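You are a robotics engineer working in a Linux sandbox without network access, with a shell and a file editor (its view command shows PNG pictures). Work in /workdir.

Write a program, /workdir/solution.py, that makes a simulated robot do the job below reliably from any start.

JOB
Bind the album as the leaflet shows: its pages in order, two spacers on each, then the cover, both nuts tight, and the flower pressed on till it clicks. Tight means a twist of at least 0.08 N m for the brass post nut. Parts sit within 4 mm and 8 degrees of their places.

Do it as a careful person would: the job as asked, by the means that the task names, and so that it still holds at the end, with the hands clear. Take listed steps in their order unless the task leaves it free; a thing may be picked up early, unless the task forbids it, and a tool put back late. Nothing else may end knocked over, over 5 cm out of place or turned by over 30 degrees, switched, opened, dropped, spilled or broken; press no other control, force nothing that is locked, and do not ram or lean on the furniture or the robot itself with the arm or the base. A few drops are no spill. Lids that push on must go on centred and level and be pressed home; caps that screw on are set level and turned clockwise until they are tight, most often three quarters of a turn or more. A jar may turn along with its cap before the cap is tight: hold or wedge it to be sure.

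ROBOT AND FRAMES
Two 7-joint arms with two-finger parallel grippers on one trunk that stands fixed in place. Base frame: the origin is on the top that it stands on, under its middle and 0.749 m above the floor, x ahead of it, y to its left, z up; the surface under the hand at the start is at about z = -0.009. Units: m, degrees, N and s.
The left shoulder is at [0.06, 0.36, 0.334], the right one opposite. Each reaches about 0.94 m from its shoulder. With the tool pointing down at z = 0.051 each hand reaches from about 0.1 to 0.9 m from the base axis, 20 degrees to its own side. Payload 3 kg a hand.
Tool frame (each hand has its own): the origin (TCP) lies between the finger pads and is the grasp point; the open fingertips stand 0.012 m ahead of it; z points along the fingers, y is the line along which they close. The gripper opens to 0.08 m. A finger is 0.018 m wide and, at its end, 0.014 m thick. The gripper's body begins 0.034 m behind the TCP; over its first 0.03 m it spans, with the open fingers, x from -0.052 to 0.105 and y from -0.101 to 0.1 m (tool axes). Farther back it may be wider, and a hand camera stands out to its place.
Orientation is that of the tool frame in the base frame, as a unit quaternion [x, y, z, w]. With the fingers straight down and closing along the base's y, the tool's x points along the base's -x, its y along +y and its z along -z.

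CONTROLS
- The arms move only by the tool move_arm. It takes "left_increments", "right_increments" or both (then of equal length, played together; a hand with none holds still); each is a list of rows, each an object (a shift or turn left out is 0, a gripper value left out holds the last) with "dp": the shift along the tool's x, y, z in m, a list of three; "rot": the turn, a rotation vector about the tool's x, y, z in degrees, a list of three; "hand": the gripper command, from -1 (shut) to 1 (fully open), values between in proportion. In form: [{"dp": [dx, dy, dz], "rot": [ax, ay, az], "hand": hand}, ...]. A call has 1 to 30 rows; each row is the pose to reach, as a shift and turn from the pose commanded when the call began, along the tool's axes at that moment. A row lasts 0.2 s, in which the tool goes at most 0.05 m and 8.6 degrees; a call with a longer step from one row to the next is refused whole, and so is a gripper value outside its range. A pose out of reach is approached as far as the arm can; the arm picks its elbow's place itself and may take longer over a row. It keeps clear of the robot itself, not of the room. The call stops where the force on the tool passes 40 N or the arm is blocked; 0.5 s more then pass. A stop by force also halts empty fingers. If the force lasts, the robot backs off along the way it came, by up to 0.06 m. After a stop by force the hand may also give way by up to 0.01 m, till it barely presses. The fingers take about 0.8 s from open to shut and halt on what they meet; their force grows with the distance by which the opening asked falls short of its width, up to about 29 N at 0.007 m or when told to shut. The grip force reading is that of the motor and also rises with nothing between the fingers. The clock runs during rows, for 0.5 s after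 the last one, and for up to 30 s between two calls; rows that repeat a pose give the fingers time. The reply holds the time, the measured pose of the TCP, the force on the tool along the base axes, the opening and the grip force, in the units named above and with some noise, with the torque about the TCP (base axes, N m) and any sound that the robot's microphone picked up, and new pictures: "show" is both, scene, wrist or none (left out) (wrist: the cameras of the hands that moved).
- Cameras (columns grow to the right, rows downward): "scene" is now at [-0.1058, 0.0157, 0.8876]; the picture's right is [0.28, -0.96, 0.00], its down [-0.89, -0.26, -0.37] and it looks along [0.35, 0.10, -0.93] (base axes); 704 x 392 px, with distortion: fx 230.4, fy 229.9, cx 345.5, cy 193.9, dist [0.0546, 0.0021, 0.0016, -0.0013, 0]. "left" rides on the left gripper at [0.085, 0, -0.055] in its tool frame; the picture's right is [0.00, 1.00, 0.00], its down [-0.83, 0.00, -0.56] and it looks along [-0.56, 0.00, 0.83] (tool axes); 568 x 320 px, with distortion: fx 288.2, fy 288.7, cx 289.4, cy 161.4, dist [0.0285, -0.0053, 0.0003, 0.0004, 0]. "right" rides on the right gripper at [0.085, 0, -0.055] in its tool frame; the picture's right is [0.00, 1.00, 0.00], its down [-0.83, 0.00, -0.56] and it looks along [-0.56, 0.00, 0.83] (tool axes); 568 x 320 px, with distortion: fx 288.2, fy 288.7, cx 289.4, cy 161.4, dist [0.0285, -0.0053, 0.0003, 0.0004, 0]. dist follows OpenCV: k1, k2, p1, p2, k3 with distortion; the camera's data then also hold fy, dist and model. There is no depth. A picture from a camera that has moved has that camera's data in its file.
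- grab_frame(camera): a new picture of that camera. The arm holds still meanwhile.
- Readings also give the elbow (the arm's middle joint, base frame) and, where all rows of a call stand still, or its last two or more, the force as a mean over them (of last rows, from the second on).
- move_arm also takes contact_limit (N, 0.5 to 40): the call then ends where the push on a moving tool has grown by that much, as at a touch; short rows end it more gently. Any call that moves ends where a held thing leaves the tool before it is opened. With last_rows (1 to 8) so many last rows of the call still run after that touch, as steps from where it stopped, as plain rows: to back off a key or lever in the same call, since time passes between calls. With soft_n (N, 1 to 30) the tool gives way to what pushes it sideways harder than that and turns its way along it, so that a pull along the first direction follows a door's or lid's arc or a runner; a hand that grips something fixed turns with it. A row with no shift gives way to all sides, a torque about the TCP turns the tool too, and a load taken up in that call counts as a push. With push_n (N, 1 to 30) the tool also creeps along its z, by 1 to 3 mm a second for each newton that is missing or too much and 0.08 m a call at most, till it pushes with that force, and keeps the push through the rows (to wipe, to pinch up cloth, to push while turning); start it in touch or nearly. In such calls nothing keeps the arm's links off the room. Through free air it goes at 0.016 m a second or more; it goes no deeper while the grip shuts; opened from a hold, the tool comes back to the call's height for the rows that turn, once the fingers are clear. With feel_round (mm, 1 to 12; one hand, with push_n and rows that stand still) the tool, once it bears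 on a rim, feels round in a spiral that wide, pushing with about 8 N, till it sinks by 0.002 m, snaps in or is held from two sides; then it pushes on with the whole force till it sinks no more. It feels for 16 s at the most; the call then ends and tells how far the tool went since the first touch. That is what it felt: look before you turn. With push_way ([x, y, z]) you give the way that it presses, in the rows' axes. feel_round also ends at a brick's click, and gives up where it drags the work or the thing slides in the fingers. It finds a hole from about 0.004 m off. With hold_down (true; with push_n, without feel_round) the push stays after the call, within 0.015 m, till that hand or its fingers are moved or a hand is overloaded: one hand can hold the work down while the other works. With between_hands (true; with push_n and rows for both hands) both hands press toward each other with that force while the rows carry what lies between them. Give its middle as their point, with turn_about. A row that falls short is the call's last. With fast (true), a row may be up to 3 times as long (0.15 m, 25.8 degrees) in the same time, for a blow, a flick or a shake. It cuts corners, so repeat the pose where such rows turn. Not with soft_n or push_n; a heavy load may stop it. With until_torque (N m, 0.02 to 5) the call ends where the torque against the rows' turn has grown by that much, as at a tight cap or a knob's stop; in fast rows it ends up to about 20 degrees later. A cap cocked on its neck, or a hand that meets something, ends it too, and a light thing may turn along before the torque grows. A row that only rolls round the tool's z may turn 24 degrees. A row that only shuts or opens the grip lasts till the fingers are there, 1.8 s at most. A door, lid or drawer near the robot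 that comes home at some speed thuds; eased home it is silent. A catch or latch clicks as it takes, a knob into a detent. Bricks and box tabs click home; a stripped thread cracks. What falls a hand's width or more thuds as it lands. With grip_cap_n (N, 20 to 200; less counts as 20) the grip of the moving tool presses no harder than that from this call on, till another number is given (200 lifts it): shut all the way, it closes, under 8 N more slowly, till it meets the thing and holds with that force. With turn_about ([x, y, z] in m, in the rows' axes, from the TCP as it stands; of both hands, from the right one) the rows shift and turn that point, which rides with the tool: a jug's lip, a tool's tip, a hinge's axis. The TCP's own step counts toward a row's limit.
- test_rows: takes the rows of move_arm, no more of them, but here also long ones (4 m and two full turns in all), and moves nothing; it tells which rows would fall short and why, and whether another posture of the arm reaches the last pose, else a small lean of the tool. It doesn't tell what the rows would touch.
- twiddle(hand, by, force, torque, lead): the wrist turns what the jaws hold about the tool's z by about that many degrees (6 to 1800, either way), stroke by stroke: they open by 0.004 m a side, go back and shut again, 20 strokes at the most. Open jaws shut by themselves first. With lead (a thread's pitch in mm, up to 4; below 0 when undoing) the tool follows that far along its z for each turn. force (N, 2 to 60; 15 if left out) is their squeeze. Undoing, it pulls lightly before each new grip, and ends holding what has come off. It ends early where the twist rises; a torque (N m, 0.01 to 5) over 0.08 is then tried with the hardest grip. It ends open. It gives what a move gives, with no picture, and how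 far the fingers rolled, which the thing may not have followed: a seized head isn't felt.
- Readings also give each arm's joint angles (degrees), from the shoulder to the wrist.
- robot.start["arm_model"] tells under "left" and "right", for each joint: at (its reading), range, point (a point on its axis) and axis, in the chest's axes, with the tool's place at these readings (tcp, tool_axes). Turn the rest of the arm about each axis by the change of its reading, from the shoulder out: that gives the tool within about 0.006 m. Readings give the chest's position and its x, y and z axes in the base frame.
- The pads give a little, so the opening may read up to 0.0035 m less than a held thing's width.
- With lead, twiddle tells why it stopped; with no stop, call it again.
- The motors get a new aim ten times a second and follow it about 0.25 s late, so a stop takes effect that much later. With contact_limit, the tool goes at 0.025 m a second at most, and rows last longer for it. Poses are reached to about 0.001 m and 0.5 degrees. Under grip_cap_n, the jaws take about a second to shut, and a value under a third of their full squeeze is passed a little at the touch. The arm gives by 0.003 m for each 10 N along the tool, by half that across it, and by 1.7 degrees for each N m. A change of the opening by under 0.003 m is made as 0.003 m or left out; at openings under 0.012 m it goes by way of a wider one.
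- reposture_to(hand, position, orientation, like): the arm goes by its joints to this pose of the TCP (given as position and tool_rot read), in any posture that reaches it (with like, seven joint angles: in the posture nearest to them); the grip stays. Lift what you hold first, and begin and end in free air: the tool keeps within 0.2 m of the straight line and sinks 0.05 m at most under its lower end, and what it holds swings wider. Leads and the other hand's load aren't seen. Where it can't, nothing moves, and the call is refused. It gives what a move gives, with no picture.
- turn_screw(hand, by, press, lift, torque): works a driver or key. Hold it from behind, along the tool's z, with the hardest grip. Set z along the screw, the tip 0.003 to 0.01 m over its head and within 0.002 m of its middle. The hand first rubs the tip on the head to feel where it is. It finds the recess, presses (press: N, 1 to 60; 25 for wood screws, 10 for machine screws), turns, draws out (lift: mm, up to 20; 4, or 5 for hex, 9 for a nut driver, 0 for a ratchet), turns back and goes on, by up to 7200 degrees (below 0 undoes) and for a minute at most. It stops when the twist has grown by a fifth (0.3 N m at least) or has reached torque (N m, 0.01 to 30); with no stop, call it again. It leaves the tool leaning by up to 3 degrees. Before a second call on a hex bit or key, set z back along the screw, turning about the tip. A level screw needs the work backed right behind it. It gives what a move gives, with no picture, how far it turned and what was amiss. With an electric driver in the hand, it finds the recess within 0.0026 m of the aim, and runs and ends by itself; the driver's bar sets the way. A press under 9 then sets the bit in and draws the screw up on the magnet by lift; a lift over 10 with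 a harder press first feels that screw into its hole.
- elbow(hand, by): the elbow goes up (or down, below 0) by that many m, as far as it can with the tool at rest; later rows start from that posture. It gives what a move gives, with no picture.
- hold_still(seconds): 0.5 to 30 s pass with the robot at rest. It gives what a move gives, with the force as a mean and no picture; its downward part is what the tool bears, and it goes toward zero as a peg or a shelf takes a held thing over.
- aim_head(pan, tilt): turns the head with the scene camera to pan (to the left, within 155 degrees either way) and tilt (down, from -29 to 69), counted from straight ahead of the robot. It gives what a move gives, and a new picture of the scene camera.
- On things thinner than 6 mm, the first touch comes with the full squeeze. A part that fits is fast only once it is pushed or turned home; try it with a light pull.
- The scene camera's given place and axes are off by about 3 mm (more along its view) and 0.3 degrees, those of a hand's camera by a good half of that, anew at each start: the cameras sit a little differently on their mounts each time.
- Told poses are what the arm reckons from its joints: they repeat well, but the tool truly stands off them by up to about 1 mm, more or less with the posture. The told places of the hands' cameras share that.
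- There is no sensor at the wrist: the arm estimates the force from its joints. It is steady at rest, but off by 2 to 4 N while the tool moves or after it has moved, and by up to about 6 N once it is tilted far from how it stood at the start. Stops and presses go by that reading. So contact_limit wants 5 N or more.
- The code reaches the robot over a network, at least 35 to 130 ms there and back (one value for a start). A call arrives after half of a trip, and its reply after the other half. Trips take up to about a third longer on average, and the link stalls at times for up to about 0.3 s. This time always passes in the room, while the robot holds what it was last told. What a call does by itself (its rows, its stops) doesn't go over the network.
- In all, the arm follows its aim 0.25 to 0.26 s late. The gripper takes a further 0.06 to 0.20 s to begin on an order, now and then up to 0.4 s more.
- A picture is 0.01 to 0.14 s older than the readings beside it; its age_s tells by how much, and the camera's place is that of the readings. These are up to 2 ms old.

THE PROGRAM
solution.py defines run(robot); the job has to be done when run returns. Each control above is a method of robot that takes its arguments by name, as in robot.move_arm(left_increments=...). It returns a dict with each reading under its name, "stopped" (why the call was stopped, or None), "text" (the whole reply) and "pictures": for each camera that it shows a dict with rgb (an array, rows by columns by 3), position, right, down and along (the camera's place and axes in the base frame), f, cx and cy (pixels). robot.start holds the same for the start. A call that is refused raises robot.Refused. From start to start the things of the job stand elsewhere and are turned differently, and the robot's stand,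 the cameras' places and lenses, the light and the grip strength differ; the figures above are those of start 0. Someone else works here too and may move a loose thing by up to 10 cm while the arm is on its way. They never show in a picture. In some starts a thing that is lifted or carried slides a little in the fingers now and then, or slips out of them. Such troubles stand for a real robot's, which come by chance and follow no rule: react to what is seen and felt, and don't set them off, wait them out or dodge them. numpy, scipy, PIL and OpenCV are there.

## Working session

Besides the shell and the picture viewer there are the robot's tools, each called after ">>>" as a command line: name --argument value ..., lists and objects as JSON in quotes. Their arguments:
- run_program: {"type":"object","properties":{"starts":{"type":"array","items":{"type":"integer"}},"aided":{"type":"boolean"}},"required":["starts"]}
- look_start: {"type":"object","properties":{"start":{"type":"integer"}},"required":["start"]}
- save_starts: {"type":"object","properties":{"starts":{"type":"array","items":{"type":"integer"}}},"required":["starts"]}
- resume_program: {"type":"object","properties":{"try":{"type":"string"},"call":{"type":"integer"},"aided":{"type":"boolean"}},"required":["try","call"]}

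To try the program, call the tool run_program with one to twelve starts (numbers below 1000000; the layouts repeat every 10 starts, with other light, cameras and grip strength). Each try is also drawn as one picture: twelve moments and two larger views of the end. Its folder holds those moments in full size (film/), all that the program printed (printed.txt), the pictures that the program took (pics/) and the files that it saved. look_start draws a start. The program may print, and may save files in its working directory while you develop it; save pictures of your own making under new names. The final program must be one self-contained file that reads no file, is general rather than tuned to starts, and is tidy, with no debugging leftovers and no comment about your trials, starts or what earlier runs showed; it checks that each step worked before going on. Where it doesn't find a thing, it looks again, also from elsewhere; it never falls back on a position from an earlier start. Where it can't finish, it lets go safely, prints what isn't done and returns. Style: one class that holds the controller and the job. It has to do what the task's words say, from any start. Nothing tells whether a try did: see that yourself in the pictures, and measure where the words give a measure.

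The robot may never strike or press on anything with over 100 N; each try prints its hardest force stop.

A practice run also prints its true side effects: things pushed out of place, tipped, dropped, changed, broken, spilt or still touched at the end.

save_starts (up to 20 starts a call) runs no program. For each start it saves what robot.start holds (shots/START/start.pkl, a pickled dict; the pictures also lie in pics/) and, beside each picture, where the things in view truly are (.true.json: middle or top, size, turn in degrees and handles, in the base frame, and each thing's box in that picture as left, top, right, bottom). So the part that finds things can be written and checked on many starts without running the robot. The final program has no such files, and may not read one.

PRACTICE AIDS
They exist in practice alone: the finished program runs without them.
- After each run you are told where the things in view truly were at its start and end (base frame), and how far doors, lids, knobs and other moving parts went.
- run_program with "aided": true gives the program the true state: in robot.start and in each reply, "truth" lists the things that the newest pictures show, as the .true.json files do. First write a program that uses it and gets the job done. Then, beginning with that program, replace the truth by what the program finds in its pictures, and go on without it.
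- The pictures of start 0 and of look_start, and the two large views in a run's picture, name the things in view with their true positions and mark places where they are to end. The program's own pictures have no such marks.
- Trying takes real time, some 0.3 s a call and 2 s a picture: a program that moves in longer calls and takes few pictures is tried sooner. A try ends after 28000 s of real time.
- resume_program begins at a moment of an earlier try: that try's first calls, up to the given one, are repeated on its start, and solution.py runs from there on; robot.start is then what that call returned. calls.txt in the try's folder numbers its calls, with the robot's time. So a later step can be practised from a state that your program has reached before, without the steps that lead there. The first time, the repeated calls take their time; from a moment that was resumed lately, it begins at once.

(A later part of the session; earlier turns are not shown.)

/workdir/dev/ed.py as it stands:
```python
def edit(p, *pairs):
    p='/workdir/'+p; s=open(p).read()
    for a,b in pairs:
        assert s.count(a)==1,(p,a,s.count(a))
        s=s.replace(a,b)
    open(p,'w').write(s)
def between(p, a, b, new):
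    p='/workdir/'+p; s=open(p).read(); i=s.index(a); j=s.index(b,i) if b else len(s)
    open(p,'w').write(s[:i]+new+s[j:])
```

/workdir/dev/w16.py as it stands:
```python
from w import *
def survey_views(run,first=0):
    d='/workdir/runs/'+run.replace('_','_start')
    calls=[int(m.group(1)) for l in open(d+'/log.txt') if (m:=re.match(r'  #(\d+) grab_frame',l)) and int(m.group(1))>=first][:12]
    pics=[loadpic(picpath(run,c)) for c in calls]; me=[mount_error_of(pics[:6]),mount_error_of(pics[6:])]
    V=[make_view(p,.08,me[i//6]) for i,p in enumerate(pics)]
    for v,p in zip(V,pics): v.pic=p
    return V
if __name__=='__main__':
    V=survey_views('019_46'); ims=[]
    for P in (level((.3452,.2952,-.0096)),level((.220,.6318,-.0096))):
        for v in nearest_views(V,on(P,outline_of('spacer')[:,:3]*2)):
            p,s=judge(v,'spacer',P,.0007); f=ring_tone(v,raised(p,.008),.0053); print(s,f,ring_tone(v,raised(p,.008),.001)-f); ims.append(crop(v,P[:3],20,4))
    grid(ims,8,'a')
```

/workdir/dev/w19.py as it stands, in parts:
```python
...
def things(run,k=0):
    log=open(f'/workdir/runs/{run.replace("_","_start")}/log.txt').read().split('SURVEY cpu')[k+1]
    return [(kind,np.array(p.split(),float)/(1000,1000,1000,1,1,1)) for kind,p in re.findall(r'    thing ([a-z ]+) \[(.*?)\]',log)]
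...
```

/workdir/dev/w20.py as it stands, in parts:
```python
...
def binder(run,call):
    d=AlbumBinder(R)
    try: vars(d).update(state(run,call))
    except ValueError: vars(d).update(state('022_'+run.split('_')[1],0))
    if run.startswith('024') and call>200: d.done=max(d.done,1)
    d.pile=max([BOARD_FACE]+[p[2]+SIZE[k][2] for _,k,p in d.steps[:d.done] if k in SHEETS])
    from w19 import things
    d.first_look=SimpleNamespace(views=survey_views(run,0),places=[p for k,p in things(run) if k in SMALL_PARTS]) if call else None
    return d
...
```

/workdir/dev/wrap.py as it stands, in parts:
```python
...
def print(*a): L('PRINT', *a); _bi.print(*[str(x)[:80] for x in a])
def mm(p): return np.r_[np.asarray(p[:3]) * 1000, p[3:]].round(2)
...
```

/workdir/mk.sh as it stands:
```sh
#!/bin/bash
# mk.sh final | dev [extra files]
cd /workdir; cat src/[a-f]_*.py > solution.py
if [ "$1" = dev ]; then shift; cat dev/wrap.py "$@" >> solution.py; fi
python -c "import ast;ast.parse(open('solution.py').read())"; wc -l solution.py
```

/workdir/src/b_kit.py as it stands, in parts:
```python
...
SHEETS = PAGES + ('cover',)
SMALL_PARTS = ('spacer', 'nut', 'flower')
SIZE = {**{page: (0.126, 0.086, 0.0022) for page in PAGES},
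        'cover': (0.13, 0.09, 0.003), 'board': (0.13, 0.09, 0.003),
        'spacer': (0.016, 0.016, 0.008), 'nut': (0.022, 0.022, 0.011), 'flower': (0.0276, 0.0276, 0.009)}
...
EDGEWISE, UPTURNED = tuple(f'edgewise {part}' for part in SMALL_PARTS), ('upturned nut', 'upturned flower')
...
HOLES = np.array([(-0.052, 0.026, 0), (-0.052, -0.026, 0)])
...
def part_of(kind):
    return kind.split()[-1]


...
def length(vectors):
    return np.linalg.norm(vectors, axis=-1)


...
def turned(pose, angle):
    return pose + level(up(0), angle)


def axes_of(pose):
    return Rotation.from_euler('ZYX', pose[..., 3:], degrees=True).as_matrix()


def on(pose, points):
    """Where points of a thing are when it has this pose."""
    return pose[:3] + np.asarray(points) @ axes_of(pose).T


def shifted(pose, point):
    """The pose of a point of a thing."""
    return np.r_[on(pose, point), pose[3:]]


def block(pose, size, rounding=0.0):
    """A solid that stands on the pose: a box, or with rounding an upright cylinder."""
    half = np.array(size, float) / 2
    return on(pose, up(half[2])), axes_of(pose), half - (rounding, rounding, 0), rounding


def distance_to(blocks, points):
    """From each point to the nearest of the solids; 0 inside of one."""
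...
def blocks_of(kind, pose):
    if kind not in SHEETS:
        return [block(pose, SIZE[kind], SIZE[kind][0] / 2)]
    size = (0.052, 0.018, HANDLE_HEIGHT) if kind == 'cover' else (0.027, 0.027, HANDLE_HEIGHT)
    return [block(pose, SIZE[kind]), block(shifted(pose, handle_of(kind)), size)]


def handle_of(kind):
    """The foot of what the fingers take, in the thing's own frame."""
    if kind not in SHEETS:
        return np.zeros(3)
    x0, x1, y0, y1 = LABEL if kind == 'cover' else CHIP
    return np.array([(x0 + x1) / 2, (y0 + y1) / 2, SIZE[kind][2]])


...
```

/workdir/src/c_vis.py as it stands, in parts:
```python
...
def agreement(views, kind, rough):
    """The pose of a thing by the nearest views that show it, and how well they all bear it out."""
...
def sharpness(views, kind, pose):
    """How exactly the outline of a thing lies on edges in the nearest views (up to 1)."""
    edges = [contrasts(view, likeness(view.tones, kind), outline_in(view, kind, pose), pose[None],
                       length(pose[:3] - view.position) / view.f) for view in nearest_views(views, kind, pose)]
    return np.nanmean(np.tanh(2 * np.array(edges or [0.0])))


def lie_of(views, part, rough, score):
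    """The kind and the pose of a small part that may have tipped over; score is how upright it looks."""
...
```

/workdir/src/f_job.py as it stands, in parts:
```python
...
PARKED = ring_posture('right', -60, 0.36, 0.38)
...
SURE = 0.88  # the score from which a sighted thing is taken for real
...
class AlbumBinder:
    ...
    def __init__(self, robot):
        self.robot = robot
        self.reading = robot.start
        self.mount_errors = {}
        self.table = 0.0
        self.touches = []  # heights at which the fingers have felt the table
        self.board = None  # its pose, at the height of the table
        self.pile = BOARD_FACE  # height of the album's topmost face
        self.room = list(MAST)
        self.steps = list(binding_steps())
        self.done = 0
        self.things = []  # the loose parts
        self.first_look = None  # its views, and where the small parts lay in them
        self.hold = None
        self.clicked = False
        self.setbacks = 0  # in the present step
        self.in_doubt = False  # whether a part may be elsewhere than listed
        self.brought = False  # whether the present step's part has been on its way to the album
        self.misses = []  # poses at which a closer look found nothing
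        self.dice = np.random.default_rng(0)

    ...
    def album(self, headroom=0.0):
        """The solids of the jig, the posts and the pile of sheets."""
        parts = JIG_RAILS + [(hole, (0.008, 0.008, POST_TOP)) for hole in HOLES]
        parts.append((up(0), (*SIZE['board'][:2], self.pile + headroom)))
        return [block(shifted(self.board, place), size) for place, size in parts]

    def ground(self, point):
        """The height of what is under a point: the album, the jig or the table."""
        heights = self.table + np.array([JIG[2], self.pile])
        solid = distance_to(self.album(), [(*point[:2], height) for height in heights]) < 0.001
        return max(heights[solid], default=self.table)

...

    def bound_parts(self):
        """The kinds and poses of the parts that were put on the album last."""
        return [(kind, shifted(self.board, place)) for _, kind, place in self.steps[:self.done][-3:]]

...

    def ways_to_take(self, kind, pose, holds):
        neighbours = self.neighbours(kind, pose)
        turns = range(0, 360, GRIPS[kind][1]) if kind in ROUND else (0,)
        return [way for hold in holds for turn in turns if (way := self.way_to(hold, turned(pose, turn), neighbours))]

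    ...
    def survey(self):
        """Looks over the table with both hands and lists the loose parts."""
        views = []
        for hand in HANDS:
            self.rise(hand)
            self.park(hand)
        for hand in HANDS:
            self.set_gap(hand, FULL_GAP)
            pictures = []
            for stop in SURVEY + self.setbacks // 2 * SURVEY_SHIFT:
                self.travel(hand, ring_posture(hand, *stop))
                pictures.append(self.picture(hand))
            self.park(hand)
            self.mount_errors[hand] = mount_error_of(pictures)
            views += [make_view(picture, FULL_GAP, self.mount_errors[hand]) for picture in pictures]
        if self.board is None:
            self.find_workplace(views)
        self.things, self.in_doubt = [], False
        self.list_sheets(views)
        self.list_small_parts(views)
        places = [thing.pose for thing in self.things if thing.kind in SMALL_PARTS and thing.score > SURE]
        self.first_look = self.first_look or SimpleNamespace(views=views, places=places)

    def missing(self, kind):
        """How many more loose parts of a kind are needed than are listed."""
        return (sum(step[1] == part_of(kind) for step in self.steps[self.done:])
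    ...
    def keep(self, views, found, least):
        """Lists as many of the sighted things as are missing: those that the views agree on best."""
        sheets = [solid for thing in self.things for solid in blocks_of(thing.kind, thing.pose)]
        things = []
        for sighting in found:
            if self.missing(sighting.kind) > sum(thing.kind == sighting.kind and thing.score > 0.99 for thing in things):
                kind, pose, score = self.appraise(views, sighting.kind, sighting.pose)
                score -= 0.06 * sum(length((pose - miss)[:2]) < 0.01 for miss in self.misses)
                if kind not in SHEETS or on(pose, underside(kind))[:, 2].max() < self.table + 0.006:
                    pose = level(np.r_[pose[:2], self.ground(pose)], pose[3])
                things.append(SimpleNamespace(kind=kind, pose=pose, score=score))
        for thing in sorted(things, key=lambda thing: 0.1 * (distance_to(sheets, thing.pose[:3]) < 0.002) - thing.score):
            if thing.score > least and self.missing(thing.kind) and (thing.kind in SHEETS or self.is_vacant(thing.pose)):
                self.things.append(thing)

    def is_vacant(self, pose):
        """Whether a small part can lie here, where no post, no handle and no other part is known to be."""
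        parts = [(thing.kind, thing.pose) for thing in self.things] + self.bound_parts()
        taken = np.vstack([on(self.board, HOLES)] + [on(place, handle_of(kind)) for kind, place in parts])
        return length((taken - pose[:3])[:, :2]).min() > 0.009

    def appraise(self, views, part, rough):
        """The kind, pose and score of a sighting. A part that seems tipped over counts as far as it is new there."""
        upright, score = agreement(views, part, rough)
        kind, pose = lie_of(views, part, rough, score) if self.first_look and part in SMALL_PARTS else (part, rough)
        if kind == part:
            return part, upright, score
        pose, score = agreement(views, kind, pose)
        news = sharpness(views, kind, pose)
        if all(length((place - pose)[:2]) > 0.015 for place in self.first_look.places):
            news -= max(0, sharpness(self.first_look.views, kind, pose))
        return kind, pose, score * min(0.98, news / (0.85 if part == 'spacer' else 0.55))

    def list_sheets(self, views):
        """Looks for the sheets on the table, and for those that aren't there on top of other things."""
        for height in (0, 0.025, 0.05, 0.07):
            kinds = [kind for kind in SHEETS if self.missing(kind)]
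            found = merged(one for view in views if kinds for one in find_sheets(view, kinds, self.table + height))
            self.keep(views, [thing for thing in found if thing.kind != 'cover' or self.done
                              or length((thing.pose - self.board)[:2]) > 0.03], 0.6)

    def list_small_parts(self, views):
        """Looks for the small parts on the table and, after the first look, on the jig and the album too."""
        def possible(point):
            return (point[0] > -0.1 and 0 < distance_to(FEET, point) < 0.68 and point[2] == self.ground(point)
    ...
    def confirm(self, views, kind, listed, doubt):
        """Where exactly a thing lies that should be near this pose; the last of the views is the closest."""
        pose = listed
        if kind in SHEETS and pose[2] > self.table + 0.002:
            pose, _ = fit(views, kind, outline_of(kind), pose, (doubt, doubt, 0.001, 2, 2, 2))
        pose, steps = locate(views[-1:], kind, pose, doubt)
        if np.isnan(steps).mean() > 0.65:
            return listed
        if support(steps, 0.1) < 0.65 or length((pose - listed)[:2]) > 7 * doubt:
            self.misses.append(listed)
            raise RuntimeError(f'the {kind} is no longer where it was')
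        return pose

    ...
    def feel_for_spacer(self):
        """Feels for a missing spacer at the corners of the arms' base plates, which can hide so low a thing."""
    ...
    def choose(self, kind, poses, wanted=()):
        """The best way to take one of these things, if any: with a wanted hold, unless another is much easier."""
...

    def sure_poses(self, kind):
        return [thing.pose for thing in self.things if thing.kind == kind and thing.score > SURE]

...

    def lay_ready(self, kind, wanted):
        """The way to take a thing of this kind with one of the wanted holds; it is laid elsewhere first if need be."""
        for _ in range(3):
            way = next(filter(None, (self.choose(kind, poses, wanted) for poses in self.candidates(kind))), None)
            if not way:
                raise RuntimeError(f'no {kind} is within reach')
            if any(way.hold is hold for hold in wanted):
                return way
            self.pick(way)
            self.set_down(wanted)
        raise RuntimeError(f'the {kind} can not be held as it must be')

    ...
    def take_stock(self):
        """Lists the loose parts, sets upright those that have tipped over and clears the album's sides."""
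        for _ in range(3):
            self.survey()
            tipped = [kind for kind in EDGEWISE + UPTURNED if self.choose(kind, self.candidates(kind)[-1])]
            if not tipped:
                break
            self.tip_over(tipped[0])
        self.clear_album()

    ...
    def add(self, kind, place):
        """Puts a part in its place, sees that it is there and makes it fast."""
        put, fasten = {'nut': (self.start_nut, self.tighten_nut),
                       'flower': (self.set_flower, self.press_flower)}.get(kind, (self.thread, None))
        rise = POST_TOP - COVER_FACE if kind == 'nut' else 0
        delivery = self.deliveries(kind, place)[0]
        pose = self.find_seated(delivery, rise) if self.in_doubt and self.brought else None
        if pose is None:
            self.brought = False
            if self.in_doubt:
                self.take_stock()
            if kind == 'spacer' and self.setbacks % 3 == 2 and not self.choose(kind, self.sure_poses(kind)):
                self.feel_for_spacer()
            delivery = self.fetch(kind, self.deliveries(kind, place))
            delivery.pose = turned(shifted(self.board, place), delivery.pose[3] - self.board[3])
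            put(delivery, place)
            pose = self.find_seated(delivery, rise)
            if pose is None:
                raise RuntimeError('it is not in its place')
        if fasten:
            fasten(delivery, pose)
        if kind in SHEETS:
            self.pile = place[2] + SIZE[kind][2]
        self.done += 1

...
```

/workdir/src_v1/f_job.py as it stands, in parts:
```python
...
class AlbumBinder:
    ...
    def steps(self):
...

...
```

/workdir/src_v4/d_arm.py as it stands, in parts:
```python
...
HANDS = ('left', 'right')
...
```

```bash
cd /workdir; python - <<'E'
import sys; sys.path.insert(0,'dev')
from ed import *
between('src/f_job.py',"    def appraise","    def list_sheets",'''    def appraise(self, views, part, rough):
        """The kind, pose and score of a sighting. After the first look, a small part counts as far as it is new."""
        upright, score = agreement(views, part, rough)
        if part in SHEETS or not self.first_look:
            return part, upright, score
        kind, pose = lie_of(views, part, rough, score)
        if kind == part:
            return part, upright, score - max(self.former_sharpness(part, upright) - 0.3, 0)
        pose, score = agreement(views, kind, pose)
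        news = sharpness(views, kind, pose) - self.former_sharpness(kind, pose)
        return kind, pose, score * min(0.98, news / (0.85 if part == 'spacer' else 0.55))

    def former_sharpness(self, kind, pose):
        """How much a spot that was bare at the first look was like this part then. A sheet takes its print along."""
        first = self.first_look
        for sheet, now in self.parts():
            if sheet in first.sheets and distance_to([block(now, SIZE[sheet])], pose[:3]) < 0.012:
                pose = turned(shifted(first.sheets[sheet], (pose - now)[:3] @ axes_of(now)), pose[3] - now[3])
                break
        bare = all(length((place - pose)[:2]) > 0.015 for place in first.places)
        return max(sharpness(first.views, kind, pose), 0) if bare else 0

''')
edit('src/f_job.py',
("""        places = [thing.pose for thing in self.things if thing.kind in SMALL_PARTS and thing.score > SURE]
        self.first_look = self.first_look or SimpleNamespace(views=views, places=places)
""","""        self.first_look = self.first_look or SimpleNamespace(
            views=views, sheets={thing.kind: thing.pose for thing in self.things if thing.kind in SHEETS},
            places=[thing.pose for thing in self.things if thing.kind in SMALL_PARTS])
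"""),
("its views, and where the small parts lay in them","its views, and where the sheets and the small parts lay in them"),
("""        parts = [(thing.kind, thing.pose) for thing in self.things] + self.bound_parts()
        taken = np.vstack([on(self.board, HOLES)] + [on(place, handle_of(kind)) for kind, place in parts])""",
"""        taken = np.vstack([on(self.board, HOLES)] + [on(place, handle_of(kind)) for kind, place in self.parts()])"""),
("        if np.isnan(steps).mean() > 0.65:\n","        if np.isnan(steps).mean() > 0.65 or kind in ('edgewise flower', 'upturned flower'):  # hidden, or in shade\n"))
between('src/f_job.py',"    def bound_parts","    def ways_to_take",'''    def parts(self):
        """The kinds and poses of the loose parts and of those that were put on the album last."""
        return ([(thing.kind, thing.pose) for thing in self.things]
                + [(kind, shifted(self.board, place)) for _, kind, place in self.steps[:self.done][-3:]])

    def neighbours(self, kind, pose):
        """The solids around a thing that lies at this pose, but for those that it lies on."""
        solids = self.album() + [solid for other, place in self.parts() if 0 < length((place - pose)[:2]) < 0.2
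                                 for solid in blocks_of(other, place)]
        return self.room + [solid for solid in solids if distance_to([solid], on(pose, handle_of(kind))) > 0.004]

''')
edit('dev/w20.py',("places=[p for k,p in things(run) if k in SMALL_PARTS])","places=[p for k,p in things(run) if k in SMALL_PARTS],sheets={k:p for k,p in things(run) if k in SHEETS})"),("run.startswith('024')","run[:3] in ('024','025')"))
E
cd dev; cat > w32.py <<'E'
from w20 import *
d=binder('025_59',540); d.reading={f'{h}_joint angles':PARKED for h in HANDS}
t=[t for t in d.things if t.kind=='edgewise spacer'][0]; print(mm(t.pose),[(o.kind,mm(o.pose)[:2]) for o in d.things if 0<length((o.pose-t.pose)[:2])<.1],mm(d.board))
print(d.choose(t.kind,[t.pose])); d.things=[t]; w=d.choose(t.kind,[t.pose]); print(w and (w.hold,w.cost))
E
export OMP_NUM_THREADS=1; (python w20.py 025_52:272 025_52:340 025_52:400 025_59:326 025_54:289 > /tmp/a.txt 2>&1 &  (python w32.py; python w20.py 025_58:640 025_58:700 025_58:760 025_52:460 ) > /tmp/b.txt 2>&1; wait); cat /tmp/a.txt /tmp/b.txt
```

```text
025_52:272 cpu 74 cands 63 missing [0, 0, 0] LISTED edgewise nut(174,-85,0)0.97 upturned nut(186,-160,0)0.96 edgewise spacer(314,167,11)0.88 spacer(353,149,11)0.88 | REST edgewise spacer(314,167,4)0.88 spacer(70,-14,-2)0.87
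025_52:340 cpu 66 cands 82 missing [0, 1, 0] LISTED flower(222,-268,0)0.91 spacer(72,-16,0)0.90 spacer(352,148,11)0.87 | REST upturned flower(337,174,25)0.65 edgewise spacer(314,185,7)0.65
025_52:400 cpu 70 cands 56 missing [0, 0, 0] LISTED spacer(70,-14,0)0.93 edgewise spacer(314,168,11)0.86 | REST spacer(351,150,16)0.83 edgewise spacer(314,188,1)0.77 upturned flower(338,176,7)0.62
025_59:326 cpu 120 cands 111 missing [0, 0, 0] LISTED spacer(324,-142,11)1.00 upturned nut(441,-488,0)0.98 edgewise spacer(393,-546,0)0.98 edgewise spacer(246,-265,0)0.98 edgewise flower(299,-619,0)0.98 | REST edgewise flower(344,-142,-6)0.69 spacer(363,-107,12)0.62
025_54:289 cpu 74 cands 62 missing [0, 0, 0] LISTED spacer(322,274,11)1.00 upturned flower(370,-157,0)0.98 upturned nut(168,-140,0)0.98 | REST nut(169,410,-4)0.70 upturned flower(382,269,7)0.61
[ 245.91 -265.19   -0.6   103.55    0.      0.  ] [('spacer', array([ 176.49, -228.76]))] [ 322.45 -175.45   -0.6   -86.37    0.      0.  ]
None
None
025_58:640 cpu 65 cands 62 missing [0, 0, 0] LISTED spacer(341,-104,11)1.00 edgewise spacer(650,470,0)0.83 edgewise spacer(585,468,0)0.83 | REST spacer(368,-100,16)0.93 edgewise spacer(629,470,6)0.83 edgewise spacer(79,462,20)0.74 spacer(67,-155,0)0.70
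025_58:700 cpu 56 cands 52 missing [0, 0, 0] LISTED spacer(341,-104,11)0.99 edgewise spacer(577,467,0)0.83 edgewise spacer(595,467,0)0.83 edgewise spacer(660,470,0)0.83 | REST spacer(368,-99,19)0.92 spacer(62,-159,-5)0.74 edgewise spacer(34,458,13)0.70 edgewise spacer(77,462,20)0.67
025_58:760 cpu 57 cands 50 missing [2, 0, 0] LISTED spacer(341,-104,11)0.96 spacer(221,-464,0)0.86 edgewise spacer(-125,-58,0)0.83 | REST spacer(368,-100,18)0.91 edgewise spacer(97,465,25)0.69 spacer(342,-94,5)0.64 spacer(296,-214,17)0.63
025_52:460 cpu 78 cands 65 missing [0, 0, 0] LISTED spacer(70,-14,0)0.88 edgewise spacer(314,167,11)0.88 | REST spacer(352,149,14)0.88 edgewise spacer(314,160,3)0.80 spacer(53,-1,-11)0.64
```

```bash
cd /workdir; python - <<'E'
import sys; sys.path.insert(0,'dev')
from ed import *
edit('src/f_job.py',
("""                score -= 0.06 * sum(length((pose - miss)[:2]) < 0.01 for miss in self.misses)
""","""                score -= 0.06 * sum(length((pose - miss)[:2]) < 0.01 for miss in self.misses)
                score -= 0.2 * (kind in EDGEWISE and pose[2] < self.ground(pose) - 0.005)  # too flat
"""),
("""            tipped = [kind for kind in EDGEWISE + UPTURNED if self.choose(kind, self.candidates(kind)[-1])]
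""","""            needed = self.steps[self.done][1]
            last_resort = None if self.likely(needed) else needed
            tipped = [kind for kind in EDGEWISE + UPTURNED
                      if self.choose(kind, self.listed(kind) if part_of(kind) == last_resort else self.likely(kind))]
"""),
("""            if self.in_doubt:
                self.take_stock()
            if kind == 'spacer' and self.setbacks % 3 == 2 and not self.choose(kind, self.sure_poses(kind)):
                self.feel_for_spacer()
""","""            if kind == 'spacer' and self.setbacks % 3 == 2 and not self.choose(kind, self.likely(kind)):
                self.feel_for_spacer()
            if self.in_doubt:
                self.take_stock()
"""))
between('src/f_job.py',"    def sure_poses","    def lay_ready",'''    def listed(self, kind):
        return [thing.pose for thing in self.things if thing.kind == kind]

    def likely(self, kind):
        """The poses of the sure things of a kind, and of those on the album, which can't wait till the end."""
        return [thing.pose for thing in self.things
                if thing.kind == kind and (thing.score > SURE or thing.pose[2] > self.table + 0.002)]

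    def candidates(self, kind):
        """Groups of poses of things of a kind, in the order to take them.

        First come those on sheets, then those beside the growing album, and unsure ones last."""
        likely = self.likely(kind)
        sheets = [block(thing.pose, SIZE[thing.kind]) for thing in self.things if thing.kind in SHEETS]
        return ([pose for pose in likely if distance_to(sheets + self.album(), pose[:3]) < 0.002],
                [pose for pose in likely if distance_to(self.album(), pose[:3]) < 0.06], likely, self.listed(kind))

''')
E
grep -n "sure_poses" src/*.py dev/*.py | head; grep -n "SURVEY begins" -A3 runs/025_start52/log.txt | grep -o "#[0-9]* " | awk 'NR%3==1' | tr '\n' ' '
```

```text
#9  #94  #273  #329  #404  #434  #462  #542  
```

```bash
cd /workdir; ./mk.sh dev; cd dev; export OMP_NUM_THREADS=1; (python w20.py 025_52:273 025_52:329 025_52:404 025_58:700 > /tmp/a.txt 2>&1 &  (timeout 500 python mock.py 6 8 | cut -c1-100) > /tmp/b.txt 2>&1; wait); cat /tmp/a.txt /tmp/b.txt
```

```text
1593 solution.py
025_52:273 cpu 73 cands 63 missing [0, 0, 0] LISTED edgewise nut(174,-85,0)0.97 upturned nut(186,-160,0)0.96 spacer(353,149,11)0.88 spacer(70,-14,0)0.87 | REST edgewise spacer(314,167,5)0.88 edgewise spacer(314,167,4)0.88
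025_52:329 cpu 72 cands 60 missing [0, 0, 0] LISTED upturned nut(187,-161,0)0.96 spacer(70,-14,0)0.91 spacer(352,149,11)0.81 | REST edgewise spacer(314,178,5)0.86 edgewise spacer(314,161,4)0.78
025_52:404 cpu 63 cands 56 missing [0, 0, 0] LISTED spacer(70,-14,0)0.93 spacer(351,150,11)0.83 | REST edgewise spacer(314,168,2)0.86 edgewise spacer(314,188,1)0.77 upturned flower(338,176,7)0.62
025_58:700 cpu 55 cands 52 missing [0, 0, 0] LISTED spacer(341,-104,11)0.99 edgewise spacer(577,467,0)0.83 edgewise spacer(595,467,0)0.83 edgewise spacer(660,470,0)0.83 | REST spacer(368,-99,19)0.92 spacer(62,-159,-5)0.74 edgewise spacer(34,458,13)0.70 edgewise spacer(77,462,20)0.67
The album is bound.
L 6 cpu 91 rep 82 spa:l(1.8) > pin:l270(0.0) > pin:l(0.0) spa:l(1.9) spa:l/28(2.9) > spa:l(0.0) yel:
The album is bound.
L 8 cpu 90 rep 95 pin:l(0.0) spa:l(0.1) spa:l(0.2) yel:l(1.3) spa:l(0.8) spa:l(0.8) gre:r180/15(0.2)
```

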